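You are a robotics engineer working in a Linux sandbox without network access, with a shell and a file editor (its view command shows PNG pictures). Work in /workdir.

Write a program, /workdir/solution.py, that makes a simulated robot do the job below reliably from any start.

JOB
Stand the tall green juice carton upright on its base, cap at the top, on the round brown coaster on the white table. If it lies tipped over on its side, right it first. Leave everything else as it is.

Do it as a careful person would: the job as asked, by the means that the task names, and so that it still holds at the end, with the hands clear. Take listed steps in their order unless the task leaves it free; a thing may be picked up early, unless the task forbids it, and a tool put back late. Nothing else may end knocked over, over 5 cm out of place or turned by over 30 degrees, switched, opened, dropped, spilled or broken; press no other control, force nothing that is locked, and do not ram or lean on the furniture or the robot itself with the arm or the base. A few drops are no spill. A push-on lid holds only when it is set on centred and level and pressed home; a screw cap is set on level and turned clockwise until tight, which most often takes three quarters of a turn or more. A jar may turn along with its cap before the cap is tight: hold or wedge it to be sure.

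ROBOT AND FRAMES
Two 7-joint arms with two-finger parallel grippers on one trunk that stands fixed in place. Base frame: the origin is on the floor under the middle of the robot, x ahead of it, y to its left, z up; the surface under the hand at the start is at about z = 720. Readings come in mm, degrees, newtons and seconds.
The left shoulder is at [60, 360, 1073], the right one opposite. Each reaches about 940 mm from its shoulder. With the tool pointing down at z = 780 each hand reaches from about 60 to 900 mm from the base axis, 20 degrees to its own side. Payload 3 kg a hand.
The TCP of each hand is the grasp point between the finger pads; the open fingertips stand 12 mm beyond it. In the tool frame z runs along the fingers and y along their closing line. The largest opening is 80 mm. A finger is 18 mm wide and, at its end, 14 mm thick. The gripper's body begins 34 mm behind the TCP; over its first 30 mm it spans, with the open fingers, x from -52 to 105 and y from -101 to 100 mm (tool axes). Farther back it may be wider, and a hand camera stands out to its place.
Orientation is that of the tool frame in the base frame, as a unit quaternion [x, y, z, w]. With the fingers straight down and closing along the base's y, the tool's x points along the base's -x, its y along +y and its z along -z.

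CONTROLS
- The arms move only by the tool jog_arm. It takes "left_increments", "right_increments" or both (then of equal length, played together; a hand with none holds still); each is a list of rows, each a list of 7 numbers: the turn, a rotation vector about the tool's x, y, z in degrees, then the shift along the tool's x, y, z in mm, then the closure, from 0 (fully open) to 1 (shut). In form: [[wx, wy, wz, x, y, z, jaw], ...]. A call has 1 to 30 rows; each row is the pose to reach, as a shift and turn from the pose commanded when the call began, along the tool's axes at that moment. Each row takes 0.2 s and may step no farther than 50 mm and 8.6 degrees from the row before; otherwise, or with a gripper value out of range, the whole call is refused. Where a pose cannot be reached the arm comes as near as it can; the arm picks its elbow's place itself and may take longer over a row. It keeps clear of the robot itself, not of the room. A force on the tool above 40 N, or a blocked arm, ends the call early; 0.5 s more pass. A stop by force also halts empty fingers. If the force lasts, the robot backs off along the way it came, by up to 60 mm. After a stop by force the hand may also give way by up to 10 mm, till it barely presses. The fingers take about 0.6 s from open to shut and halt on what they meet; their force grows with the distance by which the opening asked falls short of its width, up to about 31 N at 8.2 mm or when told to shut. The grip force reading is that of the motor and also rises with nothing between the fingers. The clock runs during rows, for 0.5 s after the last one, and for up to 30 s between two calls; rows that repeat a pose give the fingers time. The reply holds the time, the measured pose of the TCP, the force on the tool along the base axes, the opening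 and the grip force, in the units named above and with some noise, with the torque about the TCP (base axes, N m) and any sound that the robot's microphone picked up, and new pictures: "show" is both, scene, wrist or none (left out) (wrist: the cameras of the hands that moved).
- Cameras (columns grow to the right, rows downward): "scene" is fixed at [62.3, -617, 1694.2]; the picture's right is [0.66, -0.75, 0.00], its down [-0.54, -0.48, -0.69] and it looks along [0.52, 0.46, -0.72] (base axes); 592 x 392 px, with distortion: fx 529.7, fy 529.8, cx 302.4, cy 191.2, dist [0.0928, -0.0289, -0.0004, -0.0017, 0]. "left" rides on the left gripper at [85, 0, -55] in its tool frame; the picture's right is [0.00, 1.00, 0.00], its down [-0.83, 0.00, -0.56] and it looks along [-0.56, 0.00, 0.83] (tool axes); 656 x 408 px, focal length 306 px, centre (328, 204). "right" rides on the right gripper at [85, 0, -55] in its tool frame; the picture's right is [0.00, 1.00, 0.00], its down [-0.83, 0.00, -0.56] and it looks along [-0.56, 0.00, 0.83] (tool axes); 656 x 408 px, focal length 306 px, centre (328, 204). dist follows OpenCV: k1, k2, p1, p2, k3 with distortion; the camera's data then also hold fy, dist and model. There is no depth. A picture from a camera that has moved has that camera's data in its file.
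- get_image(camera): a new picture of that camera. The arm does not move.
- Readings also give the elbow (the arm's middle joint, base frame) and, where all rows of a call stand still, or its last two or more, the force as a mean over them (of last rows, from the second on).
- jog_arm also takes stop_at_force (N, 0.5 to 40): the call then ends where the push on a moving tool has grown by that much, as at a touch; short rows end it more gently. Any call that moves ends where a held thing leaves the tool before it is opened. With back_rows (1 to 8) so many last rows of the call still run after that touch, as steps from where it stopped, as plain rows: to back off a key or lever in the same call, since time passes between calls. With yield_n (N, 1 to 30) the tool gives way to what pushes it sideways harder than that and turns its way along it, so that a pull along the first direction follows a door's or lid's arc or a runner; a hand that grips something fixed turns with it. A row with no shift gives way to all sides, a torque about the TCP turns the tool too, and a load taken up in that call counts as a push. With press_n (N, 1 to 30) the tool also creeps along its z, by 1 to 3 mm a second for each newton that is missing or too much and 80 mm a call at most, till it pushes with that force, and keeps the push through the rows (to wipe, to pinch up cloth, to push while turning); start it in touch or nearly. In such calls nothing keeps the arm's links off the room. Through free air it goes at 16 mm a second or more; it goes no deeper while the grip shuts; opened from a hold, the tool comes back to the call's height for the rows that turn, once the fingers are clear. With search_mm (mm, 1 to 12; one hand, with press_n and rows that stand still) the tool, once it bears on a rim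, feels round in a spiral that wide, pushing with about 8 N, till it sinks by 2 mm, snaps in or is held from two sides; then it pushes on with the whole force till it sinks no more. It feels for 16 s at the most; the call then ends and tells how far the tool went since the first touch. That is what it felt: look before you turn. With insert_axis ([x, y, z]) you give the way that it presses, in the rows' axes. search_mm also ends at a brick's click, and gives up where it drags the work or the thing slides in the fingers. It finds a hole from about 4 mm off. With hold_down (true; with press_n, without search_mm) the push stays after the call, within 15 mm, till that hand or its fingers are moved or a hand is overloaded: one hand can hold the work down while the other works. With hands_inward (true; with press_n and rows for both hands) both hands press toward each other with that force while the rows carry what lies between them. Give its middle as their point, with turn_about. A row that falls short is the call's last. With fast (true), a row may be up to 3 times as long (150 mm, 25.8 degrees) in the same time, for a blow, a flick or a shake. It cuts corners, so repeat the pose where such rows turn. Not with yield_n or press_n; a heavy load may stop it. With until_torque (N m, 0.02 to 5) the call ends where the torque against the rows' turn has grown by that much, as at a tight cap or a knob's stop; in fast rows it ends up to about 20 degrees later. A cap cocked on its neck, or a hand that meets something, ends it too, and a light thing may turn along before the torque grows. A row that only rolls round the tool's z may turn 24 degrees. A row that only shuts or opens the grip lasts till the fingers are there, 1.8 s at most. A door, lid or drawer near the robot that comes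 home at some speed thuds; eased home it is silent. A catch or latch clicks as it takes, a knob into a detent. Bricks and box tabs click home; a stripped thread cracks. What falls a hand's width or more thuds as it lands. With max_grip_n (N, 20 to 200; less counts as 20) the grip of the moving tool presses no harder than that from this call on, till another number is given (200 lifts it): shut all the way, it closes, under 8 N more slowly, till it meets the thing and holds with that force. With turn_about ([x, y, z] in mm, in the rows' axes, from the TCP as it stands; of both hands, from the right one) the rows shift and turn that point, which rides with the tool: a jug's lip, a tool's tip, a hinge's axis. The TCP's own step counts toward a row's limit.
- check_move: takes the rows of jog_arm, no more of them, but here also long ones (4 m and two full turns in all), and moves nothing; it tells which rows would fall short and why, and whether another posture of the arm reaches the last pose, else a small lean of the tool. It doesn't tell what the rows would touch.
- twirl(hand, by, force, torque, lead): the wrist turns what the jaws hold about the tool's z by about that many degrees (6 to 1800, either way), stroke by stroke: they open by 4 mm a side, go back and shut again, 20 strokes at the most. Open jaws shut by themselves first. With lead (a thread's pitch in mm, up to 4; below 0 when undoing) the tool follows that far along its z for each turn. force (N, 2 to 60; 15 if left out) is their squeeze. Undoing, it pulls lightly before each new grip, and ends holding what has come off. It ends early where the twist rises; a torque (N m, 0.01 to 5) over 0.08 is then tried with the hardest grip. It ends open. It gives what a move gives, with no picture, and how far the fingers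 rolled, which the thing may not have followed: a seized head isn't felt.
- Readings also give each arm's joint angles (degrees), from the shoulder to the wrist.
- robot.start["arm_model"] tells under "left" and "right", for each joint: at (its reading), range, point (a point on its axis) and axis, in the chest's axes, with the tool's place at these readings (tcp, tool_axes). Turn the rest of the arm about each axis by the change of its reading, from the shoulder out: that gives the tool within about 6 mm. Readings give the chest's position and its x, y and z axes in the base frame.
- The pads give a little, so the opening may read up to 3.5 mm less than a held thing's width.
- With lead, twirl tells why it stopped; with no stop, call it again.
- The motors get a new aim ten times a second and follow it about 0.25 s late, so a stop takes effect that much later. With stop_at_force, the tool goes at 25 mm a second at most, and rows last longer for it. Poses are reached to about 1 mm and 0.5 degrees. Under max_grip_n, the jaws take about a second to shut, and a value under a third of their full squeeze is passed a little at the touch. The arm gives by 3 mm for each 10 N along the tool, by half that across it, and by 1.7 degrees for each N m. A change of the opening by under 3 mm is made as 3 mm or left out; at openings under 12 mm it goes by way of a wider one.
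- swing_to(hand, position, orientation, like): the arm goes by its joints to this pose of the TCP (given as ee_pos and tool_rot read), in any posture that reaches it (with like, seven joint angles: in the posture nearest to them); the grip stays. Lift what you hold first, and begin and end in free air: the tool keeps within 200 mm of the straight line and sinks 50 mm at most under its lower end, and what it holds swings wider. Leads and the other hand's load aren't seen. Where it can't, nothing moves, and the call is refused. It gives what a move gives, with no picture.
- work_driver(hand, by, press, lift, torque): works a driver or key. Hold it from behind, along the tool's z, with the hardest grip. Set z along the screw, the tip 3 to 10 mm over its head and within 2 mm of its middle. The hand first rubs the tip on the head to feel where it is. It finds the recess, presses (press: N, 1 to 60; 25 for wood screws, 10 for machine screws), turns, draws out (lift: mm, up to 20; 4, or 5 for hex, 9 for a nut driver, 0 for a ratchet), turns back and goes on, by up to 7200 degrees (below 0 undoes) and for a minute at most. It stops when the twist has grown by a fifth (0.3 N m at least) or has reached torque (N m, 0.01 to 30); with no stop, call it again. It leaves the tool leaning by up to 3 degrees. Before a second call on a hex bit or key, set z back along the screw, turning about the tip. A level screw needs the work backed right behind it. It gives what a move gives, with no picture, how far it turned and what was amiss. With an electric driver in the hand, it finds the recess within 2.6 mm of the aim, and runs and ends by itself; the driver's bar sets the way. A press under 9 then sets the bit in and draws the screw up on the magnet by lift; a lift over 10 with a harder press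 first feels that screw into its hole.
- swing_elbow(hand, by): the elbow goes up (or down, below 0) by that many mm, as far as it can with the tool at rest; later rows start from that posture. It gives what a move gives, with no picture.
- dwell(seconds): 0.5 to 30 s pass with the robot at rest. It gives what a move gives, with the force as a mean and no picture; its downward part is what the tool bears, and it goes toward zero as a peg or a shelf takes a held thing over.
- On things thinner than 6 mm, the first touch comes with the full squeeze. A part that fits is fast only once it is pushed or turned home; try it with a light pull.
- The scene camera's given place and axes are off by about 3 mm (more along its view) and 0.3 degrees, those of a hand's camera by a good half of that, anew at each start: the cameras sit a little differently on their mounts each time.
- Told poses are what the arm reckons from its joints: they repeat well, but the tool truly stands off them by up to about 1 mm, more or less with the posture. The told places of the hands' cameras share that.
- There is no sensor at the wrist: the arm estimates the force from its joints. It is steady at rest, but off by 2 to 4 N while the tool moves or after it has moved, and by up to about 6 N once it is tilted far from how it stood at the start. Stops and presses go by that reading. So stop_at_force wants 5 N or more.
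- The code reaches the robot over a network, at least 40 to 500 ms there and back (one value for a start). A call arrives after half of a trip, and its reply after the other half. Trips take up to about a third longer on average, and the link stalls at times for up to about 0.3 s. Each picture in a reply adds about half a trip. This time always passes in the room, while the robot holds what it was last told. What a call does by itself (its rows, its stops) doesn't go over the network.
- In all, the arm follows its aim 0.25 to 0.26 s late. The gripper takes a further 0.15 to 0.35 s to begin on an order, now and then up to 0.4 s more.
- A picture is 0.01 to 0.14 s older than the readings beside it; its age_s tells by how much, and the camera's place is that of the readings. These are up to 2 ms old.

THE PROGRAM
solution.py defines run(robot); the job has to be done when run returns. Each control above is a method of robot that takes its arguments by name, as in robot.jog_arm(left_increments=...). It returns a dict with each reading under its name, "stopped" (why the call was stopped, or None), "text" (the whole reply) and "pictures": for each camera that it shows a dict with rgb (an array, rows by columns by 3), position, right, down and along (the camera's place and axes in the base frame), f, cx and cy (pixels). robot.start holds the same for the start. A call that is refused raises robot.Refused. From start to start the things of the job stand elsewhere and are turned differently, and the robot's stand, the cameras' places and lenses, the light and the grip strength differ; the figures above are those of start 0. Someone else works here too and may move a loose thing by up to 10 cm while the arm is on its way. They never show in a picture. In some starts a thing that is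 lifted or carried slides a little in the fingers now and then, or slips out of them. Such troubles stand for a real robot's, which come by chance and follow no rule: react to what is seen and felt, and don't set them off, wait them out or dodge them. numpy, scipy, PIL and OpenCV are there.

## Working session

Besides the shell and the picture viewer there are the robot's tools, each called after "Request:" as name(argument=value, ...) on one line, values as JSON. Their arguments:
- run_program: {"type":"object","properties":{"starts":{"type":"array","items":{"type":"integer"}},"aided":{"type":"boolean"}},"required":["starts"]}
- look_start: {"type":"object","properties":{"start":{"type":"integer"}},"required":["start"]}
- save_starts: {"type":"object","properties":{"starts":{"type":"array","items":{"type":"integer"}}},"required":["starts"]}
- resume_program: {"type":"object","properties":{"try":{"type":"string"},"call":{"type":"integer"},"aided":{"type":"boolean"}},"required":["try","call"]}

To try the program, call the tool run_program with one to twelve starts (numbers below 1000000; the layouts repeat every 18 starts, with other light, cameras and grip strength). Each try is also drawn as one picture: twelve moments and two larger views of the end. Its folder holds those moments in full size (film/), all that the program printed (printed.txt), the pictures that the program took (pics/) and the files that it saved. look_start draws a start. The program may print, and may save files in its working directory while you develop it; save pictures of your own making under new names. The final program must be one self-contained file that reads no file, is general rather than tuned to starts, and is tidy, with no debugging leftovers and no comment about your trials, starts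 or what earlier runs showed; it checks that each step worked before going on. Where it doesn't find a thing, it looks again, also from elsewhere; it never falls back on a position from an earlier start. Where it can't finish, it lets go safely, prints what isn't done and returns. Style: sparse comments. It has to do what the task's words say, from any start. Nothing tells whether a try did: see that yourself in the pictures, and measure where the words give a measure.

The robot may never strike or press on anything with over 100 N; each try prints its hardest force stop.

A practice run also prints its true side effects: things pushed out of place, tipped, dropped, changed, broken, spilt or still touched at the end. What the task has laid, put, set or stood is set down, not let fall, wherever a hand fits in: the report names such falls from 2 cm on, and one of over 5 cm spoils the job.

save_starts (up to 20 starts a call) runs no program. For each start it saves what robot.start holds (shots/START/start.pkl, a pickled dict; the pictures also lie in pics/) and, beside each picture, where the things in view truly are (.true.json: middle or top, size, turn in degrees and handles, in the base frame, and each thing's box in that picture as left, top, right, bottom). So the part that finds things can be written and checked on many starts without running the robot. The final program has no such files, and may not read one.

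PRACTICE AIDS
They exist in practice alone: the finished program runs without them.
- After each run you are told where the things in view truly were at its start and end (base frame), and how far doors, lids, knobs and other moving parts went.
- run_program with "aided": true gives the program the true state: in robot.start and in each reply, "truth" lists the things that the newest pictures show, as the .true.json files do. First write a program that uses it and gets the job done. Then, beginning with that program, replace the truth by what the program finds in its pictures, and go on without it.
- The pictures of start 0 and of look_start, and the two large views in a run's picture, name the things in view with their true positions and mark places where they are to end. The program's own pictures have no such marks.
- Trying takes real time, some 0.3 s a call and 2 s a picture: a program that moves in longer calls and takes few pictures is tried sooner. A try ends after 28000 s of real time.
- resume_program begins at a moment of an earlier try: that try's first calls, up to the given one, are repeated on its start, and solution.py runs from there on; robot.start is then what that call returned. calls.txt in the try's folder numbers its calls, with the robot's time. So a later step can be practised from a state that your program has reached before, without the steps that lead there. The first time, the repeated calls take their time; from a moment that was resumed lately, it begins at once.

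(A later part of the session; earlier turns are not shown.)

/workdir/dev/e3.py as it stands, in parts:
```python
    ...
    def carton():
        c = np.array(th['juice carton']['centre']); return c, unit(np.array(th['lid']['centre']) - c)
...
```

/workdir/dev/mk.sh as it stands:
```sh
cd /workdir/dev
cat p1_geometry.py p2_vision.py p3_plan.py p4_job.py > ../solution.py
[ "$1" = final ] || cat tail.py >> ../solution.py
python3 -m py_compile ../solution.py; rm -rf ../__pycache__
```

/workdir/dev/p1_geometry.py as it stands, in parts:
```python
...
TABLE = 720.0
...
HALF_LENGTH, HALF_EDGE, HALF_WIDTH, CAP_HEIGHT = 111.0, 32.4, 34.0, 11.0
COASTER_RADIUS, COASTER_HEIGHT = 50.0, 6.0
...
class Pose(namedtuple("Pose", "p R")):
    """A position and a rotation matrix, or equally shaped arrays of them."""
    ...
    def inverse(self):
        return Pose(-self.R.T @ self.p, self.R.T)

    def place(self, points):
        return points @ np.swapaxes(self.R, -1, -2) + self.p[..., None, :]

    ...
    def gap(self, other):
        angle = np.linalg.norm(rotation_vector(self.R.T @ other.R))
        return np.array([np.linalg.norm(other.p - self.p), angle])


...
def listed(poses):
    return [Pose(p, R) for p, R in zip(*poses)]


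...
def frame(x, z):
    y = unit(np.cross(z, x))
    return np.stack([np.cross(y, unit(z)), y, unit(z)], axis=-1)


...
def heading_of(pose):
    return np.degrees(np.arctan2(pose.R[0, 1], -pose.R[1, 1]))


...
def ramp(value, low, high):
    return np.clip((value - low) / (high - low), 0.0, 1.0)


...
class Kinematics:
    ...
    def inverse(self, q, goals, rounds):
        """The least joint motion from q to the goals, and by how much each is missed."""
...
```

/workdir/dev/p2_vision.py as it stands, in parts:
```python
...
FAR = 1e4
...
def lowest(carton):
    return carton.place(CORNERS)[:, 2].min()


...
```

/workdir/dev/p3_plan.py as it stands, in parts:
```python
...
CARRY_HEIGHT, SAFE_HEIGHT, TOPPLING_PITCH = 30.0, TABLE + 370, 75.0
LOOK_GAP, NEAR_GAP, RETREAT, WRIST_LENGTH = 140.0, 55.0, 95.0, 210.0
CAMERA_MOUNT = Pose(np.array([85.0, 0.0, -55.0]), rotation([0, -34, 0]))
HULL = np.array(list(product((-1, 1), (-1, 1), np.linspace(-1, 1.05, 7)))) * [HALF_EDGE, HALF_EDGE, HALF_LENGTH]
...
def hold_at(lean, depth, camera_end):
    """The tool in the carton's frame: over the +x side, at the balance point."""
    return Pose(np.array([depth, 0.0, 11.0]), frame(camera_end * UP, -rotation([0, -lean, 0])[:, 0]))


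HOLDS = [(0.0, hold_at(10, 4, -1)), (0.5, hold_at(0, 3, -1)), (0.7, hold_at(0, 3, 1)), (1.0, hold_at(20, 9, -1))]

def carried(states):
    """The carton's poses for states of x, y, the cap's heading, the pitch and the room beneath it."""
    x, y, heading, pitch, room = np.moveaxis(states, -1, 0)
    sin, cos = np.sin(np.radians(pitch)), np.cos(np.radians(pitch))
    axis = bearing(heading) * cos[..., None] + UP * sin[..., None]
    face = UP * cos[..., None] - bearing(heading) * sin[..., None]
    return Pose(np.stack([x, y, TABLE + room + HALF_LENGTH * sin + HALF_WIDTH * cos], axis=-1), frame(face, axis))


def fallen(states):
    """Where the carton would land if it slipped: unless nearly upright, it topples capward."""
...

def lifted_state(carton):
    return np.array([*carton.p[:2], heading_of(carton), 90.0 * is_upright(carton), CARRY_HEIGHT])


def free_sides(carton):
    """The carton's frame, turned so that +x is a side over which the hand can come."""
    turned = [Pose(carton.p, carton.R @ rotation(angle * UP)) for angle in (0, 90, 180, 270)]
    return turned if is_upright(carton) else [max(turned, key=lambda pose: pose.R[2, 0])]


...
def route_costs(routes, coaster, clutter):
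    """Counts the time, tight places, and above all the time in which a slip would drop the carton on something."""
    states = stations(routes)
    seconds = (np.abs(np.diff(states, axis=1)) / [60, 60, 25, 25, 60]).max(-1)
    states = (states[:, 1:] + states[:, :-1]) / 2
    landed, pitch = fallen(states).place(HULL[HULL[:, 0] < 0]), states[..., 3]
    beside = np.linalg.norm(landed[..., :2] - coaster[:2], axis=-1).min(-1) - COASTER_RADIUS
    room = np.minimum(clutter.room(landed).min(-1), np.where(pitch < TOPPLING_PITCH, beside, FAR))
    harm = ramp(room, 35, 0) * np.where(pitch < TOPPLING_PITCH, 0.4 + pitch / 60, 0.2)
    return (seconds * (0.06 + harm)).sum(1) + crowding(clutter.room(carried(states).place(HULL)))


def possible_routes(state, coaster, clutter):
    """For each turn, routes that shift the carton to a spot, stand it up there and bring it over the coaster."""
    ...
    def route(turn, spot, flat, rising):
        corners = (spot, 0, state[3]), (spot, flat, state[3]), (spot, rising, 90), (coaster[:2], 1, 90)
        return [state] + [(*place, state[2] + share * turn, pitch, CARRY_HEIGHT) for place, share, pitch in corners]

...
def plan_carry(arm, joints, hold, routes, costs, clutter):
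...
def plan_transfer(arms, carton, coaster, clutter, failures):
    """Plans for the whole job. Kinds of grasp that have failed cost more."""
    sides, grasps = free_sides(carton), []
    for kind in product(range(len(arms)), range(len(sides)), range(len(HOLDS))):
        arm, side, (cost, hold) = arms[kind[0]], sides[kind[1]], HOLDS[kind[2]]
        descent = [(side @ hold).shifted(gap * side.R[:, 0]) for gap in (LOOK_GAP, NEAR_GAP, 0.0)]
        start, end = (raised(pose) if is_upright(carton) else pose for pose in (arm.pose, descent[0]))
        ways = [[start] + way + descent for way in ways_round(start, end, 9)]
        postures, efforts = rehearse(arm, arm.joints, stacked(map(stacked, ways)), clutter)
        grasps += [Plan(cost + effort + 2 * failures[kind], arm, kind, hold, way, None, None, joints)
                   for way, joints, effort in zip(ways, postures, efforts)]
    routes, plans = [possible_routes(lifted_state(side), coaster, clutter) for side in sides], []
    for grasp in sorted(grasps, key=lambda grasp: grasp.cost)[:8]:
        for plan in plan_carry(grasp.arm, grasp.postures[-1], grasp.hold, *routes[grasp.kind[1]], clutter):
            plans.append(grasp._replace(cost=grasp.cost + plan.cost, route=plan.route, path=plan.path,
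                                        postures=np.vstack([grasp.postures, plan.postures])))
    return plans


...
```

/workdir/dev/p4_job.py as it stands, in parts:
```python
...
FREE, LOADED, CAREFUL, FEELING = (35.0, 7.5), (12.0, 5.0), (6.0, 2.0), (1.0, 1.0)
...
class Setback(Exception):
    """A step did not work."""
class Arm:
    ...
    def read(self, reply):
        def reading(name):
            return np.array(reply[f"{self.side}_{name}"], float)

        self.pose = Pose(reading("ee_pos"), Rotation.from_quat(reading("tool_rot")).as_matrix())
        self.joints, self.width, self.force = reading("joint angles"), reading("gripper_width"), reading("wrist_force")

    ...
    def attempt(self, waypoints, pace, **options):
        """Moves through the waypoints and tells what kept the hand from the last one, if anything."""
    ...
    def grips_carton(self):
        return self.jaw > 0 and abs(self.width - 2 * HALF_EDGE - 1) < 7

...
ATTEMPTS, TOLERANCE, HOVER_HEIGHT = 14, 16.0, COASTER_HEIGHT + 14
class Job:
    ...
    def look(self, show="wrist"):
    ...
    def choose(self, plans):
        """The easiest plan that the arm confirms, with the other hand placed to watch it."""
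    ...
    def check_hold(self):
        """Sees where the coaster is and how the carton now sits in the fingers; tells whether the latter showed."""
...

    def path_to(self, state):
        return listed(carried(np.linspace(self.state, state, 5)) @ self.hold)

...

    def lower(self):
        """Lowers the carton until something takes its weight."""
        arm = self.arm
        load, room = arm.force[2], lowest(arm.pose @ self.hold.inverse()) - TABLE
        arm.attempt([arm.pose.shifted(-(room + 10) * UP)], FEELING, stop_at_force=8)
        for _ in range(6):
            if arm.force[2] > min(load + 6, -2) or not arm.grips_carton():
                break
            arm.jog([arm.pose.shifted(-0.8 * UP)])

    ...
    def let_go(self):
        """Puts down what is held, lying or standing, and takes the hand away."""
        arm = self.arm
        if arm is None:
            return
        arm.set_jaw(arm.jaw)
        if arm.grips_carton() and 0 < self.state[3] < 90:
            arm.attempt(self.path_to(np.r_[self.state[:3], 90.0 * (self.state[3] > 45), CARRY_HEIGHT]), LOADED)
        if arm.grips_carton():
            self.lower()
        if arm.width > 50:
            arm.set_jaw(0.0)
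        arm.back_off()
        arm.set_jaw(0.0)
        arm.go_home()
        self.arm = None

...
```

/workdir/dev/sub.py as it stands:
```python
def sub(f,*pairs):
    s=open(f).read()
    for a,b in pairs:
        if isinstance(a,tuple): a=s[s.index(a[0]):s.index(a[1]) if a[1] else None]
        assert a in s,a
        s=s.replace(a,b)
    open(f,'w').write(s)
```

View /tmp/a.png

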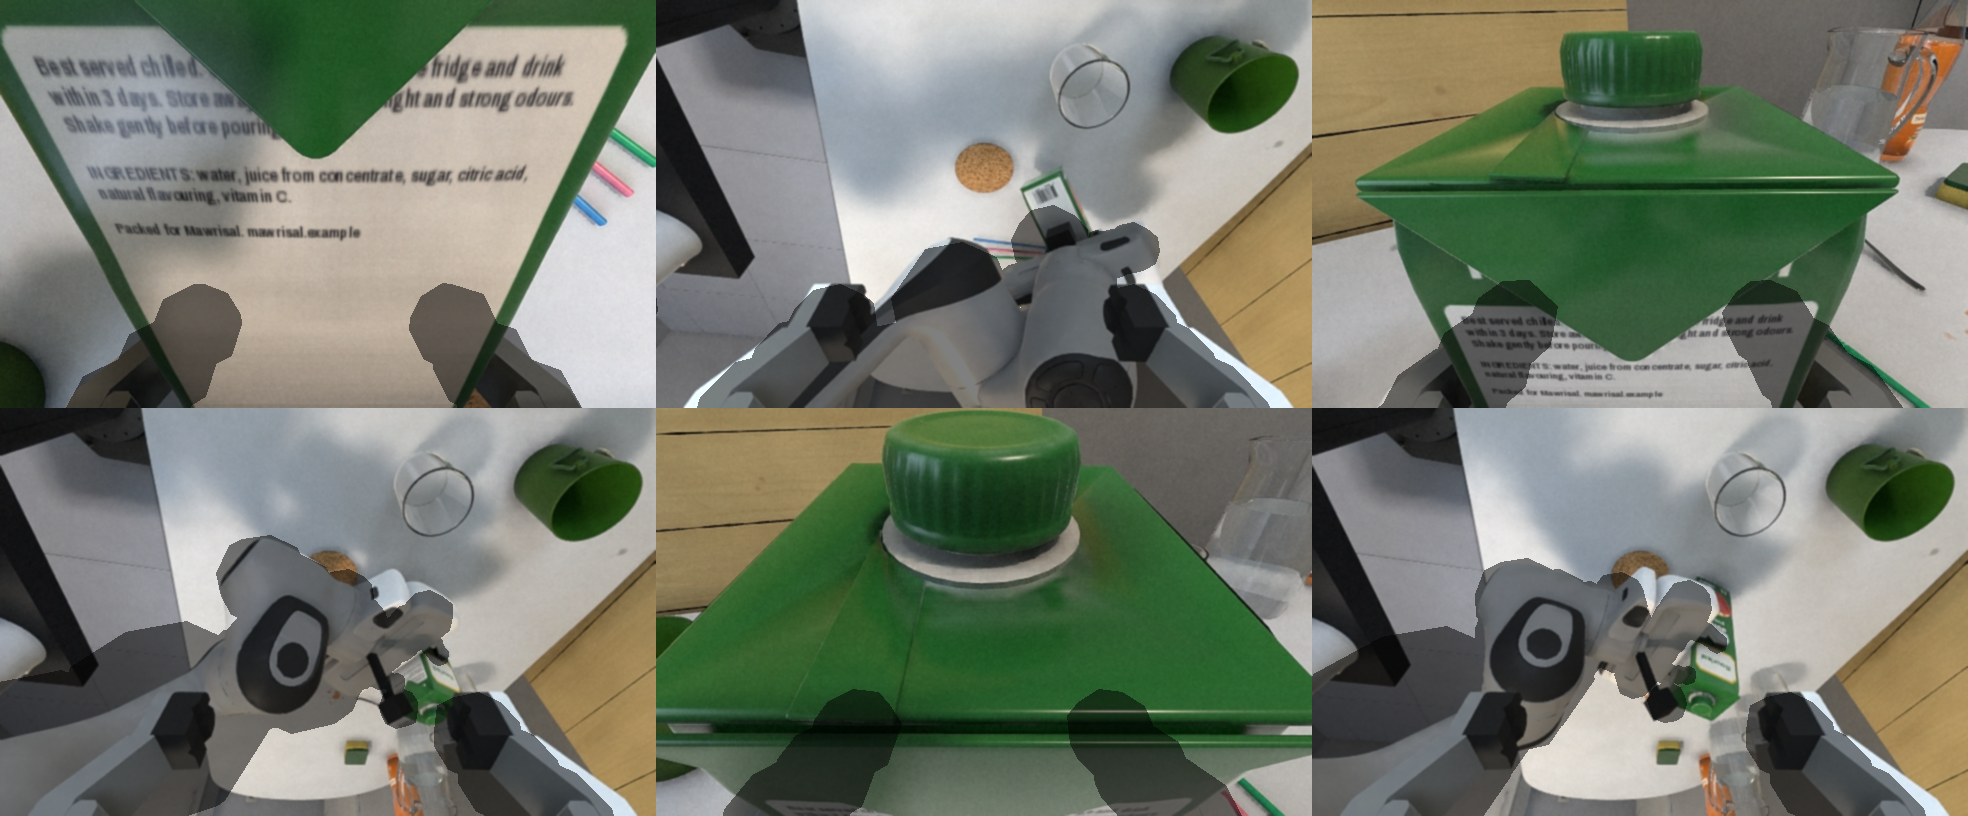

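```bash
cd /workdir/dev && mkdir -p bak10 && cp p*.py bak10/ && cat > /tmp/e.py <<'EOF'
import sys; sys.path.insert(0,'/workdir/dev')
from sub import sub
sub('p3_plan.py',
('''    return Pose(np.stack([x, y, TABLE + room + HALF_LENGTH * sin + HALF_WIDTH * cos], axis=-1), frame(face, axis))
''','''    height = TABLE + room + HALF_LENGTH * np.abs(sin) + HALF_WIDTH * np.abs(cos)
    return Pose(np.stack([x, y, height], axis=-1), frame(face, axis))


def state_of(carton):
    pitch = np.degrees(np.arctan2(carton.R[2, 2], carton.R[2, 0]))
    return np.array([*carton.p[:2], heading_of(carton), pitch, lowest(carton) - TABLE])


def levelled(state, room):
    return np.r_[state[:3], 90.0 * (state[3] > 45), room]
'''),
(('def lifted_state','def free_sides'),''),
('possible_routes(lifted_state(side), coaster, clutter) for side in sides], []','possible_routes(levelled(state_of(side), CARRY_HEIGHT), coaster, clutter) for side in sides], []'),
('''    landed, pitch = fallen(states).place(HULL[HULL[:, 0] < 0]), states[..., 3]
    beside = np.linalg.norm(landed[..., :2] - coaster[:2], axis=-1).min(-1) - COASTER_RADIUS
    room = np.minimum(clutter.room(landed).min(-1), np.where(pitch < TOPPLING_PITCH, beside, FAR))
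    harm = ramp(room, 35, 0) * np.where(pitch < TOPPLING_PITCH, 0.4 + pitch / 60, 0.2)
''','''    landed, pitch = fallen(states), states[..., 3]
    footprint = landed.place(HULL[HULL[:, 0] < 0])
    beside = np.linalg.norm(footprint[..., :2] - coaster[:2], axis=-1).min(-1) - COASTER_RADIUS
    within = REACH - np.linalg.norm(np.abs(landed.p[..., :2]) - SHOULDER, axis=-1)
    room = np.minimum(clutter.room(footprint).min(-1), np.where(pitch < TOPPLING_PITCH, np.minimum(beside, within), FAR))
    harm = ramp(room, 35, 0) * np.where(pitch < TOPPLING_PITCH, 0.4 + pitch / 60, 0.2)
'''),
('CAMERA_MOUNT =','SHOULDER, REACH = (60.0, 360.0), 840.0\nCAMERA_MOUNT ='),
('(0.7, hold_at(0, 3, 1))','(1.0, hold_at(0, 3, 1))'),
)
sub('p4_job.py',
(('    def path_to(self, state):','    def lower(self):'),'''    def check_slide(self, first_hold, seen):
        """A carton that has slid far in the fingers, or down to the table, needs a new grip."""
        outward, _, along = self.hold.p - first_hold.p
        pivot, pitch, allowed = self.hold.gap(first_hold)[1], self.state[3], 8 + 2 * self.regrips
        shifted = outward > allowed + 8 * (pitch > 45) or along > 50 or (pitch == 0 and pivot > allowed)
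        grounded = self.arm.force[2] > -3 and (not seen or lowest(self.carton) < TABLE + 12)
        if shifted or grounded:
            self.regrips += 1
            raise Setback("the carton has slid in the fingers")

    def path(self, start, end):
        return listed(carried(np.linspace(start, end, 5)) @ self.hold)

    def carry(self, plan, first_hold):
        """Takes the carton to just over the coaster in short legs, with a look after each."""
        corners, corrections, stops = list(plan.route[1:]), 0, 0
        for _ in range(80):
            seen = self.check_hold()
            self.check_slide(first_hold, seen)
            if np.linalg.norm(self.coaster[:2] - plan.route[-1, :2]) > 15:
                self.look("both")
                clutter = self.clutter()
                routes = possible_routes(self.state, self.coaster, clutter)
                plan = self.choose(plan_carry(self.arm, self.arm.joints, self.hold, *routes, clutter))
                corners, corrections = list(plan.route[1:]), 0
                continue
            while corners and np.abs(corners[0] - self.state).max() < 1:
                corners.pop(0)
            if corners:
                shift = 50 if self.state[3] > 0 else 80
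                legs = np.ceil(np.abs((corners[0] - self.state) / [shift, shift, 70, 31, 50]).max())
                state, pace = self.state + (corners[0] - self.state) / legs, LOADED
            else:
                state, pace = np.r_[self.coaster[:2], self.state[2], 90, HOVER_HEIGHT], CAREFUL
                corrections += 1
                if corrections > 4 or (seen and (self.carton.gap(carried(state)) < (4, 1.5)).all()):
                    return
            trouble = self.arm.attempt(self.path(self.state, state), pace, stop_at_force=8)
            if trouble is None:
                self.state = state
            elif (stops := stops + 1) > 3:
                raise Setback(trouble)
        raise Setback("the carton does not get to the coaster")

'''),
('''        if arm.grips_carton() and 0 < self.state[3] < 90:
            arm.attempt(self.path_to(np.r_[self.state[:3], 90.0 * (self.state[3] > 45), CARRY_HEIGHT]), LOADED)
''','''        if arm.grips_carton():
            state = state_of(arm.pose @ self.hold.inverse())
            level = levelled(state, max(state[4], HOVER_HEIGHT))
            if abs(level[3] - state[3]) > 3:
                arm.attempt(self.path(state, level), LOADED)
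'''),
)
s=open('tail.py').read()
if '_FORCE' not in s:
    s+='''
_FORCE = None
_cs, _forced = Job.check_slide, []
def _check_slide(j, first, seen):
    _cs(j, first, seen)
    d = np.linalg.norm(j.state[:2] - j.coaster[:2])
    if _FORCE and not _forced and eval(_FORCE):
        _forced.append(1); raise Setback('forced for practice')
Job.check_slide = _check_slide
'''
    open('tail.py','w').write(s)
EOF
python3 /tmp/e.py && python3 --version && sed -i "s/^_FORCE = .*/_FORCE = 'j.state[3] > 50'/" tail.py && sh mk.sh && cat tp.py | head -30
```

```text
Python 3.13.15
from tc import *
class Fake:
    def __init__(s,d): s.start=d
ims=[]
for s in map(int,sys.argv[1:]):
    d=pickle.load(open(f'../shots/{s}/start.pkl','rb'))
    th={t['name']:t for cam in ('scene','left','right') for t in json.load(open(f'../shots/{s}/pics/000_{cam}.true.json'))['things']}
    vs=list(mkviews(d,d).values()); pose=find_carton(vs); k=find_coaster(vs,pose); t=time.time()
    arms=[Arm(Fake(d),x) for x in('left','right')]
    cl=Clutter(vs,pose,k); plans=plan_transfer(arms,pose,k,cl,Counter())
    lo={a:Lookouts(arms[a is arms[0]],k,a) for a in {p.arm for p in plans}}
    p,c,w=min([(p,*lo[p.arm].best(p.postures)) for p in plans],key=lambda o:o[0].cost+o[1]); L=lo[p.arm]; i=[x is w for x in L.paths].index(True)
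    hid=[round(ramp(gap_between(L.sights[i],b),20,-10).mean(),2) for b in p.arm.kinematics.spheres(p.postures[-2:])]
    cam=(w[-1]@CAMERA_MOUNT).p-k
    print(s,'%.1fs'%(time.time()-t),pose.p[:2].round(),k[:2],p.arm.side[0],[i for i,h in enumerate(HOLDS) if h[1] is p.hold],'cost %.1f+%.1f'%(p.cost,c),'spot',(p.route[1,:2]-k[:2]).round(),'head',p.route[2:,2].round(),'rc %.1f'%route_costs(p.route[None],k,cl)[0],'q6 %.0f q4 %.0f'%(p.postures[:,5].min(),p.postures[:,3].min()),'watch %.0f %.0f'%(np.degrees(np.arctan2(cam[1],cam[0])),np.hypot(*cam[:2])),np.array(hid)*100)
    c=carried(stations(p.route[None]))
    ims.append(hmap(cl,{n:th[n] for n in('coaster','tumbler') if n in th},[(c.place(np.array([[0,0,z]]))[0,:,0],col) for z,col in((-109,(255,255,255)),(128,(0,255,0)))]+[(fallen(stations(p.route[None]))[0:1][0][0]*0+fallen(stations(p.route[None])).place(np.array([[0,0,122.]]))[0,:,0],(255,80,80)),(k+bearing(np.arange(0,361,20))*50,(200,140,60))]+[([x.p-250*x.R[:,2] for x in p.path],(255,0,255)),([x.p for x in w],(255,255,0))]))
while len(ims)%4: ims.append(ims[0]*0)
save([ims[i:i+4] for i in range(0,min(12,len(ims)),4)])
```

```bash
cd /workdir && grep -n "^_FORCE" solution.py && grep -c "check_slide" solution.py
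```

```text
1056:_FORCE = 'j.state[3] > 50'
5
```

Request:
run_program(starts=[30,1,2,8,12,16], aided=true)

```text
start 30: the program ran to its end; ended at 237 s after 92 calls; force stops 0; side effects: none; picture: runs/011_start30/film.png
truly, at the start (base frame, mm): juice carton middle [760.0, -125.0, 754.0], turned 98.0 degrees; coaster middle [664.0, -114.0, 723.0], turned -143.0 degrees; tumbler middle [760.0, 65.0, 766.0], turned -90.0 degrees; near loop of the green cup middle [892.0, 131.0, 793.0], turned to 0.0 degrees (shut 0.0, open 160.0); lid middle [760.0, -240.0, 754.0], turned 98.0 degrees; straw bag middle [904.0, 282.0, 731.0]; green straw cup middle [934.0, 99.0, 772.0], turned -90.0 degrees; short bendy straw middle [770.0, -290.0, 723.0], turned 0.0 degrees; short bendy straw middle [770.0, -312.0, 723.0], turned 3.0 degrees; short bendy straw middle [770.0, -334.0, 723.0], turned 6.0 degrees
truly, at the end (base frame, mm): juice carton middle [666.0, -114.0, 842.0], turned 76.0 degrees; coaster middle [664.0, -114.0, 723.0], turned -143.0 degrees; lid middle [666.0, -114.0, 957.0], turned 76.0 degrees; near loop of the green cup middle [892.0, 131.0, 793.0], turned to 0.0 degrees (shut 0.0, open 160.0); tumbler middle [753.0, 81.0, 766.0], turned -110.0 degrees; short bendy straw middle [770.0, -312.0, 723.0], turned 3.0 degrees; short bendy straw middle [770.0, -290.0, 723.0], turned 0.0 degrees; short bendy straw middle [770.0, -334.0, 723.0], turned 6.0 degrees; green straw cup middle [934.0, 99.0, 772.0], turned -90.0 degrees; far loop of the green cup middle [960.0, 65.0, 793.0], turned to 0.0 degrees (shut 0.0, open 160.0); straw bag middle [904.0, 282.0, 731.0]
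truly, parts that move: near loop of the green cup turns from 0 (shut) to 160 (open) degrees: 0 at the start, 0 to 0 on the way, 0 at the end; far loop of the green cup turns from 0 (shut) to 160 (open) degrees: 0 at the start, 0 to 0 on the way, 0 at the end
Setback: stopped in row 5 (right hand): the held thing left the tool; the commanded pose is now the measured one
Setback: forced for practice
The carton stands on the coaster.

start 1: the program ran to its end; ended at 223 s after 93 calls; force stops 0; side effects: none; picture: runs/011_start1/film.png
truly, at the start (base frame, mm): juice carton middle [810.0, -125.0, 754.0], turned 98.0 degrees; coaster middle [721.0, -198.0, 723.0], turned -109.0 degrees; lid middle [810.0, -240.0, 754.0], turned 98.0 degrees; short bendy straw middle [820.0, -334.0, 723.0], turned 6.0 degrees; short bendy straw middle [820.0, -312.0, 723.0], turned 3.0 degrees; short bendy straw middle [820.0, -290.0, 723.0], turned 0.0 degrees; tumbler middle [810.0, 65.0, 766.0], turned -90.0 degrees
truly, at the end (base frame, mm): juice carton middle [720.0, -202.0, 842.0], turned 5.0 degrees; coaster middle [721.0, -198.0, 723.0], turned -109.0 degrees; lid middle [720.0, -202.0, 957.0], turned 5.0 degrees; tumbler middle [810.0, 65.0, 766.0], turned -90.0 degrees; short bendy straw middle [820.0, -290.0, 723.0], turned 0.0 degrees; near loop of the green cup middle [942.0, 130.0, 793.0], turned to 0.0 degrees (shut 0.0, open 160.0); short bendy straw middle [820.0, -312.0, 723.0], turned 3.0 degrees; far loop of the green cup middle [1010.0, 65.0, 793.0], turned to 0.0 degrees (shut 0.0, open 160.0); green straw cup middle [984.0, 99.0, 772.0], turned -90.0 degrees; short bendy straw middle [820.0, -334.0, 723.0], turned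 6.0 degrees
truly, parts that move: near loop of the green cup turns from 0 (shut) to 160 (open) degrees: 0 at the start, 0 to 0 on the way, 0 at the end; far loop of the green cup turns from 0 (shut) to 160 (open) degrees: 0 at the start, 0 to 0 on the way, 0 at the end
Setback: the carton has slid in the fingers
Setback: forced for practice
The carton stands on the coaster.

start 2: the program ran to its end; ended at 294 s after 119 calls; force stops 0; side effects: none; picture: runs/011_start2/film.png
truly, at the start (base frame, mm): juice carton middle [710.0, -125.0, 754.0], turned 98.0 degrees; coaster middle [571.0, -44.0, 723.0], turned 150.0 degrees; tumbler middle [710.0, 65.0, 766.0], turned -90.0 degrees; near loop of the green cup middle [842.0, 131.0, 793.0], turned to 0.0 degrees (shut 0.0, open 160.0); lid middle [710.0, -240.0, 754.0], turned 98.0 degrees; green straw cup middle [884.0, 99.0, 772.0], turned -90.0 degrees; far loop of the green cup middle [910.0, 65.0, 793.0], turned to 0.0 degrees (shut 0.0, open 160.0); short bendy straw middle [720.0, -290.0, 723.0], turned 0.0 degrees; short bendy straw middle [720.0, -312.0, 723.0], turned 3.0 degrees; short bendy straw middle [720.0, -334.0, 723.0], turned 6.0 degrees; straw bag middle [854.0, 282.0, 731.0]
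truly, at the end (base frame, mm): juice carton middle [570.0, -43.0, 842.0], turned -33.0 degrees; coaster middle [571.0, -44.0, 723.0], turned 150.0 degrees; lid middle [570.0, -43.0, 957.0], turned -32.0 degrees; near loop of the green cup middle [842.0, 131.0, 793.0], turned to 0.0 degrees (shut 0.0, open 160.0); short bendy straw middle [720.0, -290.0, 723.0], turned 0.0 degrees; tumbler middle [710.0, 65.0, 766.0], turned -90.0 degrees; short bendy straw middle [720.0, -312.0, 723.0], turned 3.0 degrees; far loop of the green cup middle [910.0, 65.0, 793.0], turned to 0.0 degrees (shut 0.0, open 160.0); short bendy straw middle [720.0, -334.0, 723.0], turned 6.0 degrees; green straw cup middle [884.0, 99.0, 772.0], turned -90.0 degrees; straw bag middle [854.0, 282.0, 731.0]
truly, parts that move: near loop of the green cup turns from 0 (shut) to 160 (open) degrees: 0 at the start, 0 to 0 on the way, 0 at the end; far loop of the green cup turns from 0 (shut) to 160 (open) degrees: 0 at the start, 0 to 0 on the way, 0 at the end
Setback: the carton is not in the fingers
Setback: the carton has slid in the fingers
Setback: forced for practice
Setback: the carton has slid in the fingers
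The carton stands on the coaster.

start 8: the program ran to its end; ended at 275 s after 111 calls; force stops 1, the hardest at 40 N; side effects: none; picture: runs/011_start8/film.png
truly, at the start (base frame, mm): juice carton middle [760.0, -75.0, 754.0], turned 98.0 degrees; coaster middle [552.0, -67.0, 723.0], turned 83.0 degrees; tumbler middle [760.0, 115.0, 766.0], turned -90.0 degrees; near loop of the green cup middle [892.0, 181.0, 793.0], turned to 0.0 degrees (shut 0.0, open 160.0); short bendy straw middle [770.0, -284.0, 723.0], turned 6.0 degrees; lid middle [760.0, -189.0, 754.0], turned 98.0 degrees; short bendy straw middle [770.0, -262.0, 723.0], turned 3.0 degrees; short bendy straw middle [770.0, -240.0, 723.0], turned 0.0 degrees; green straw cup middle [934.0, 149.0, 772.0], turned -90.0 degrees; far loop of the green cup middle [960.0, 115.0, 793.0], turned to 0.0 degrees (shut 0.0, open 160.0); straw bag middle [904.0, 332.0, 731.0]
truly, at the end (base frame, mm): juice carton middle [555.0, -61.0, 842.0], turned 68.0 degrees; coaster middle [552.0, -67.0, 723.0], turned 83.0 degrees; lid middle [555.0, -61.0, 957.0], turned 68.0 degrees; tumbler middle [760.0, 115.0, 766.0], turned -90.0 degrees; near loop of the green cup middle [892.0, 181.0, 793.0], turned to 0.0 degrees (shut 0.0, open 160.0); green straw cup middle [934.0, 149.0, 772.0], turned -90.0 degrees; far loop of the green cup middle [960.0, 115.0, 793.0], turned to 0.0 degrees (shut 0.0, open 160.0); short bendy straw middle [770.0, -240.0, 723.0], turned 0.0 degrees; short bendy straw middle [770.0, -262.0, 723.0], turned 3.0 degrees; short bendy straw middle [770.0, -284.0, 723.0], turned 6.0 degrees
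truly, parts that move: near loop of the green cup turns from 0 (shut) to 160 (open) degrees: 0 at the start, 0 to 0 on the way, 0 at the end; far loop of the green cup turns from 0 (shut) to 160 (open) degrees: 0 at the start, 0 to 0 on the way, 0 at the end
Setback: stopped in row 5 (right hand): the force on the tool passed its limit at 40 N (the readings are from after the stop); the commanded pose is now the measured one
Setback: the carton is not in the fingers
Setback: forced for practice
The carton stands on the coaster.

start 12: the program ran to its end; ended at 213 s after 91 calls; force stops 0; side effects: none; picture: runs/011_start12/film.png
truly, at the start (base frame, mm): juice carton middle [760.0, -125.0, 754.0], turned 98.0 degrees; coaster middle [664.0, -114.0, 723.0], turned -143.0 degrees; tumbler middle [760.0, 65.0, 766.0], turned -90.0 degrees; near loop of the green cup middle [892.0, 131.0, 793.0], turned to 0.0 degrees (shut 0.0, open 160.0); lid middle [760.0, -240.0, 754.0], turned 98.0 degrees; short bendy straw middle [770.0, -312.0, 723.0], turned 3.0 degrees; short bendy straw middle [770.0, -290.0, 723.0], turned 0.0 degrees; short bendy straw middle [770.0, -334.0, 723.0], turned 6.0 degrees; green straw cup middle [934.0, 99.0, 772.0], turned -90.0 degrees; straw bag middle [904.0, 282.0, 731.0]; far loop of the green cup middle [960.0, 65.0, 793.0], turned to 0.0 degrees (shut 0.0, open 160.0)
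truly, at the end (base frame, mm): juice carton middle [665.0, -120.0, 842.0], turned -61.0 degrees; coaster middle [664.0, -114.0, 723.0], turned -143.0 degrees; lid middle [665.0, -120.0, 957.0], turned -61.0 degrees; tumbler middle [760.0, 65.0, 766.0], turned -90.0 degrees; near loop of the green cup middle [892.0, 131.0, 793.0], turned to 0.0 degrees (shut 0.0, open 160.0); green straw cup middle [934.0, 99.0, 772.0], turned -90.0 degrees; far loop of the green cup middle [960.0, 65.0, 793.0], turned to 0.0 degrees (shut 0.0, open 160.0); short bendy straw middle [770.0, -290.0, 723.0], turned 0.0 degrees; short bendy straw middle [770.0, -312.0, 723.0], turned 3.0 degrees; short bendy straw middle [770.0, -334.0, 723.0], turned 6.0 degrees
truly, parts that move: near loop of the green cup turns from 0 (shut) to 160 (open) degrees: 0 at the start, 0 to 0 on the way, 0 at the end; far loop of the green cup turns from 0 (shut) to 160 (open) degrees: 0 at the start, 0 to 0 on the way, 0 at the end
Setback: the carton is not in the fingers
Setback: forced for practice
The carton stands on the coaster.

start 16: the program ran to its end; ended at 261 s after 93 calls; force stops 1, the hardest at 49 N; side effects: none; picture: runs/011_start16/film.png
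truly, at the start (base frame, mm): juice carton middle [710.0, -75.0, 754.0], turned 98.0 degrees; coaster middle [491.0, -121.0, 723.0], turned -46.0 degrees; tumbler middle [710.0, 115.0, 766.0], turned -90.0 degrees; lid middle [710.0, -190.0, 754.0], turned 98.0 degrees; short bendy straw middle [720.0, -284.0, 723.0], turned 6.0 degrees; short bendy straw middle [720.0, -262.0, 723.0], turned 3.0 degrees; short bendy straw middle [720.0, -240.0, 723.0], turned 0.0 degrees; near loop of the green cup middle [842.0, 181.0, 793.0], turned to 0.0 degrees (shut 0.0, open 160.0); green straw cup middle [884.0, 149.0, 772.0], turned -90.0 degrees; far loop of the green cup middle [910.0, 115.0, 793.0], turned to 0.0 degrees (shut 0.0, open 160.0)
truly, at the end (base frame, mm): juice carton middle [491.0, -130.0, 842.0], turned -105.0 degrees; coaster middle [491.0, -121.0, 723.0], turned -46.0 degrees; lid middle [491.0, -130.0, 957.0], turned -105.0 degrees; tumbler middle [717.0, 114.0, 766.0], turned -96.0 degrees; short bendy straw middle [720.0, -284.0, 723.0], turned 6.0 degrees; short bendy straw middle [720.0, -262.0, 723.0], turned 3.0 degrees; short bendy straw middle [720.0, -240.0, 723.0], turned 0.0 degrees
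truly, parts that move: near loop of the green cup turns from 0 (shut) to 160 (open) degrees: 0 at the start, 0 to 0 on the way, 0 at the end; far loop of the green cup turns from 0 (shut) to 160 (open) degrees: 0 at the start, 0 to 0 on the way, 0 at the end
Setback: forced for practice
Setback: the carton has slid in the fingers
Setback: stopped in row 25 (left hand): the force on the tool passed its limit at 49 N (the readings are from after the stop); the commanded pose is now the measured one
The carton stands on the coaster.
```

```bash
cd /workdir && for s in 8; do echo == $s; cut -c1-165 runs/011_start$s/txt.txt | grep -v "^  #.*check" | head -64; done
```

```text
== 8
SURVEY [758.4 -70.  755.6] [  -0. -100.   -1.] (125, 5) ERR [-1.6 -0.5  1.6] 0.4 true [760.  -69.5 754. ] [   0. -100.    0.] coaster [552. -68.] [552.0, -67.0, 723.
  #2 t15 l jog_a19 [ 588.  138. 1111.] q [ 10   2  11 110   7  66 -82] w 80.1 F [2.1, 2.0, -0.9] 
PLAN right d3.0 s11.0 lean0.0 cam 1.0 cost 4.8 [708.4 -70. ] head [ -90.  -90. -216. -300. -300.]
  #4 t20 r jog_a18 [756. -82. 899.] q [ 11  48  15  74 -13  59 -62] w 80.1 F [-1.5, -1.5, 0.7] 
TRACK [760.7 -72.4 754.2] roll [-0.1  0.1] (72, 1) off [ 0.  -1.7  0. ] ERR [ 0.7 -2.9  0.2] 0.1 true [760.  -69.5 754. ] [   0. -100.    0.]
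  #6 t25 r jog_a8 [762. -83. 812.] q [ 12  57  13  70 -14  54 -62] w 80.1 F [-0.2, -0.4, 1.4] 
TRACK [760.6 -72.4 754.3] roll [-0.1  0. ] (27, 0) off [ 0.  -1.5  0. ] ERR [ 0.6 -2.9  0.3] 0.1 true [760.  -69.5 754. ] [   0. -100.    0.]
  #8 t29 r jog_a11 [760. -83. 758.] q [ 13  63  13  68 -15  50 -62] w 80.1 F [1.0, -0.6, 1.1] 
  #9 t31 r jog_a4 [760. -84. 757.] q [ 13  63  13  68 -15  51 -62] w 63.3 F [-2.3, -2.0, 1.7] 
HOLD [761. -72. -90.   0.  30.] d4.7 s11.0 lean-0.7 (29, 3) True [550. -70.] ERR [-0.3 -2.9 -1.1] 0.8 true [760.  -69.5 754. ] [   0. -100.    0.]
  #11 t34 r jog_a5 [762. -83. 794.] q [ 13  59  13  70 -15  52 -62] w 49.0 F [-2.5, -2.4, 2.0] stopped in row 5 (right hand): the force on the tool passed its limit 
  #12 t36 r jog_a4 [763. -82. 798.] q [ 12  58  13  70 -14  52 -62] w 0.0 F [-3.3, -0.5, 11.4] 
  #13 t38 r jog_a8 [760. -83. 887.] q [ 12  50  15  72 -13  59 -62] w 0.0 F [-0.2, -0.3, -0.3] 
  #14 t39 r jog_a3 [761. -82. 992.] q [ 11  44  16  67 -12  70 -63] w 0.0 F [0.6, -0.6, -1.1] 
  #15 t41 r jog_a4 [761. -82. 992.] q [ 11  44  16  67 -12  70 -63] w 79.5 F [1.5, -0.4, 0.2] 
  #16 t46 r jog_a23 [ 585. -350. 1089.] q [ -2  -5   3 122   0  63   1] w 79.5 F [1.3, 0.5, 0.4] 
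SURVEY [777.  -69.4 755.3] [  -0. -100.   -1.] (146, 8) ERR [-1.  -0.9  1.3] 0.7 true [778.  -68.5 754. ] [   0. -100.    0.] coaster [550. -68.] [552.0, -67.0, 723.
PLAN right d4.0 s11.0 lean10.0 cam -1.0 cost 3.3 [677.  -69.4] head [-90. -90. 105. 105. 105.]
  #19 t61 r jog_a18 [775. -82. 899.] q [ 18  49   2  72  11  56 104] w 79.5 F [0.2, -2.3, -0.1] 
TRACK [778.7 -71.1 753.8] roll [-0. -0.] (81, 2) off [ 0.  -1.5 -1.5] ERR [ 0.7 -2.6 -0.2] 0.0 true [778.  -68.5 754. ] [   0. -100.    0.]
  #21 t66 r jog_a8 [778. -82. 812.] q [ 18  58   1  68  11  51 103] w 79.5 F [1.3, -1.8, 1.7] 
TRACK [779.2 -71.1 753.7] roll [-0.  -0.2] (28, 0) off [ 0.  -1.5 -1.5] ERR [ 1.2 -2.6 -0.3] 0.2 true [778.  -68.5 754. ] [   0. -100.    0.]
  #23 t70 r jog_a11 [780. -82. 758.] q [ 19  65   1  64  11  49 102] w 79.5 F [1.4, -0.6, 1.5] 
  #24 t72 r jog_a4 [779. -82. 758.] q [ 19  65   2  64  11  49 102] w 61.9 F [-1.0, 0.0, 1.1] 
HOLD [779. -71. -90.   0.  30.] d6.3 s9.9 lean9.2 (33, 10) True [550. -70.] ERR [ 0.2 -3.6 -2.4] 0.9 true [779.  -68.5 754. ] [   0. -100.    0.]
  #26 t75 r jog_a5 [780. -82. 788.] q [ 19  61   1  66  11  50 102] w 61.6 F [0.3, -1.2, -10.5] 
HOLD [779. -71. -90.   0.  30.] d5.3 s10.5 lean9.0 (32, 8) True [550. -70.] ERR [-0.2 -3.5 -1.6] 0.5 true [780.  -67.5 784. ] [   0. -100.   -1.]
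  #28 t79 r jog_a5 [728. -81. 789.] q [ 20  51   1  85  12  42 103] w 61.6 F [2.3, -1.1, -10.6] 
HOLD [728. -70. -90.   0.  30.] d5.1 s10.4 lean9.2 (30, 0) True [550. -70.] ERR [ 0.2 -3.4 -1.1] 0.4 true [728.  -67.5 785. ] [   0. -100.    1.]
  #30 t83 r jog_a4 [677. -80. 790.] q [ 22  44   2  99  13  35 103] w 61.6 F [1.8, -1.2, -9.1] 
HOLD [677. -69. -90.   0.  30.] d5.0 s11.1 lean9.1 (34, 0) True [550. -70.] ERR [ 0.  -3.2 -1.3] 0.5 true [677.  -65.5 786. ] [   0. -100.    1.]
  #32 t88 r jog_a16 [687. -74. 789.] q [13 50 13 86 -4 51 49] w 61.6 F [1.1, -1.5, -8.6] 
HOLD [677. -69. -25.   0.  30.] d5.0 s11.1 lean9.1 ('NONE', [(14, 15), (12, 17), (12, 20), (12, 16), (13, 16)]) False [552. -70.] ERR [ 2.5 -0.8 -1.1] 0.5 true [674.
  #34 t93 r jog_a16 [686. -62. 789.] q [ 12  54  19  80 -21  59  -3] w 61.6 F [1.0, -1.1, -7.9] 
HOLD [677. -69.  40.   0.  30.] d3.8 s14.1 lean9.0 (33, 4) True [550. -70.] ERR [-0.7 -0.3 -0. ] 0.9 true [675.8 -70.5 785. ] [77. 64.  1.]
  #36 t98 r jog_a17 [673. -55. 789.] q [  6  51  27  89 -38  51 -54] w 61.6 F [0.6, -0.4, -9.6] 
HOLD [677. -69. 105.   0.  30.] d4.9 s16.5 lean8.8 (30, 12) True [550. -68.] ERR [ 0.3 -2.4 -0.8] 1.3 true [677.4 -69.3 783.9] [-26.  97.   2.]
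  #38 t103 r jog_a9 [674. -58. 848.] q [-17  51  46  97 -19  43 -75] w 61.6 F [2.1, -1.5, -10.5] 
HOLD [677. -69. 105.  30.  30.] d6.5 s28.0 lean10.7 (42, 1) True [550. -70.] ERR [ 2.  -9.9 -9.8] 1.6 true [677.2 -67.4 837. ] [-21.  81.  55.]
  #40 t106 r jog_a9 [673. -56. 876.] q [-25  55  54  98 -12  43 -83] w 0.0 F [2.9, -2.8, 0.1] stopped in row 5 (right hand): the held thing left the tool; the comman
  #42 t109 r jog_a4 [673. -55. 876.] q [-25  55  54  98 -12  43 -83] w 0.0 F [2.5, -2.4, 0.4] 
  #43 t111 r jog_a8 [ 686. -106.  955.] q [-33  48  60  98  -8  52 -85] w 0.0 F [1.8, -2.1, -2.5] 
  #44 t112 r jog_a3 [ 692. -129. 1048.] q [-38  42  64  93  -4  63 -85] w 0.0 F [3.2, -2.1, -1.4] 
  #45 t114 r jog_a4 [ 692. -128. 1048.] q [-37  42  64  93  -4  63 -85] w 80.1 F [2.8, -2.2, -0.6] 
  #46 t119 r jog_a22 [ 585. -348. 1090.] q [-70 -13  67 121  13  65  -8] w 80.1 F [2.6, -0.5, 0.1] 
  #47 t122 r swing0 [ 585. -349. 1090.] q [  1  -5   0 121   0  63   2] w 80.1 F [1.2, -1.4, 0.7] 
SURVEY [670.2 -15.4 755.6] [-18.  98.  -1.] (137, 9) ERR [-1.8  1.   1.6] 0.9 true [672.1 -16.4 754. ] [-19.  98.   0.] coaster [550. -66.] [552.0, -67.0, 723.0]
  #49 t135 l jog_a8 [ 596.  196. 1119.] q [  6   0   7 112  13  68 -91] w 80.1 F [2.0, -1.4, 1.4] 
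PLAN right d4.0 s11.0 lean10.0 cam -1.0 cost 0.8 [670.2 -15.4] head [101. 101. 101. 101. 101.]
  #51 t140 r jog_a18 [664.  -2. 901.] q [ 21  41  16  85 -23  61 -55] w 80.1 F [0.1, -1.4, -0.4] 
TRACK [670.7 -12.8 753.8] roll [ 0.1 -0. ] (87, 10) off [ 0.  -1.5 -3.3] ERR [-1.4  3.6 -0.2] 0.5 true [672.1 -16.4 754. ] [-19.  98.   0.]
  #53 t145 r jog_a8 [669.  -2. 813.] q [ 21  50  14  83 -25  54 -55] w 80.1 F [0.9, -1.3, 0.3] 
TRACK [671.6 -12.6 753.8] roll [0.1 0.2] (28, 0) off [ 0.  -1.5 -3.3] ERR [-0.4  3.8 -0.2] 0.4 true [672.1 -16.4 754. ] [-19.  98.   0.]
  #55 t149 r jog_a11 [669.  -1. 758.] q [ 22  56  13  80 -26  51 -54] w 80.1 F [-0.2, 0.3, 0.6] 
  #56 t151 r jog_a4 [669.  -1. 758.] q [ 22  56  13  80 -26  51 -54] w 61.3 F [-2.5, 1.5, 1.6] 
HOLD [672. -13. 101.   0.  30.] d5.3 s32.3 lean8.7 (28, 8) True [550. -70.] ERR [  3.2 -16.5  -1. ] 1.4 true [672.1 -16.4 754. ] [-19.  98.   0.]
  #58 t154 r jog_a5 [669.  -2. 788.] q [ 22  53  13  81 -26  53 -54] w 61.0 F [-1.1, -0.5, -10.0] 
HOLD [672. -13. 101.   0.  30.] d0.5 s41.8 lean9.0 (31, 4) True [550. -70.] ERR [  5.5 -26.3   4. ] 0.8 true [672.1 -16.4 784. ] [-19.  98.  -1.]
  #60 t157 r jog_a5 [662.  26. 784.] q [ 24  54  14  79 -25  54 -52] w 61.0 F [-0.4, -0.1, -9.5] 
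HOLD [670. -15. 101.   0.  30.] d0.3 s39.4 lean9.0 (32, 4) True [552. -70.] ERR [  4.8 -24.2   3.2] 1.1 true [665.   11.6 780.9] [-18.  98.   2.]
  #62 t162 r jog_a9 [664.  18. 855.] q [  1  48  34  93  -6  40 -73] w 61.0 F [1.4, -1.3, -9.7] 
HOLD [670. -15. 101.  30.  30.] d5.9 s32.6 lean10.1 (43, 3) True [550. -70.] ERR [  3.  -14.   -8.7] 4.7 true [665.8   7.6 841.8] [-14.  80.  58.]
  #64 t166 r jog_a9 [668.  -5. 894.] q [-23  56  55  99  11  37 -96] w 60.8 F [1.9, -2.8, -9.3] 
HOLD [670. -15. 101.  60.  30.] d-1.2 s22.9 lean17.5 (55, 20) True [550. -70.] ERR [ 0.7 -6.4 -4.9] 3.4 true [669.5  -8.4 878.1] [-9. 43. 90.]
```

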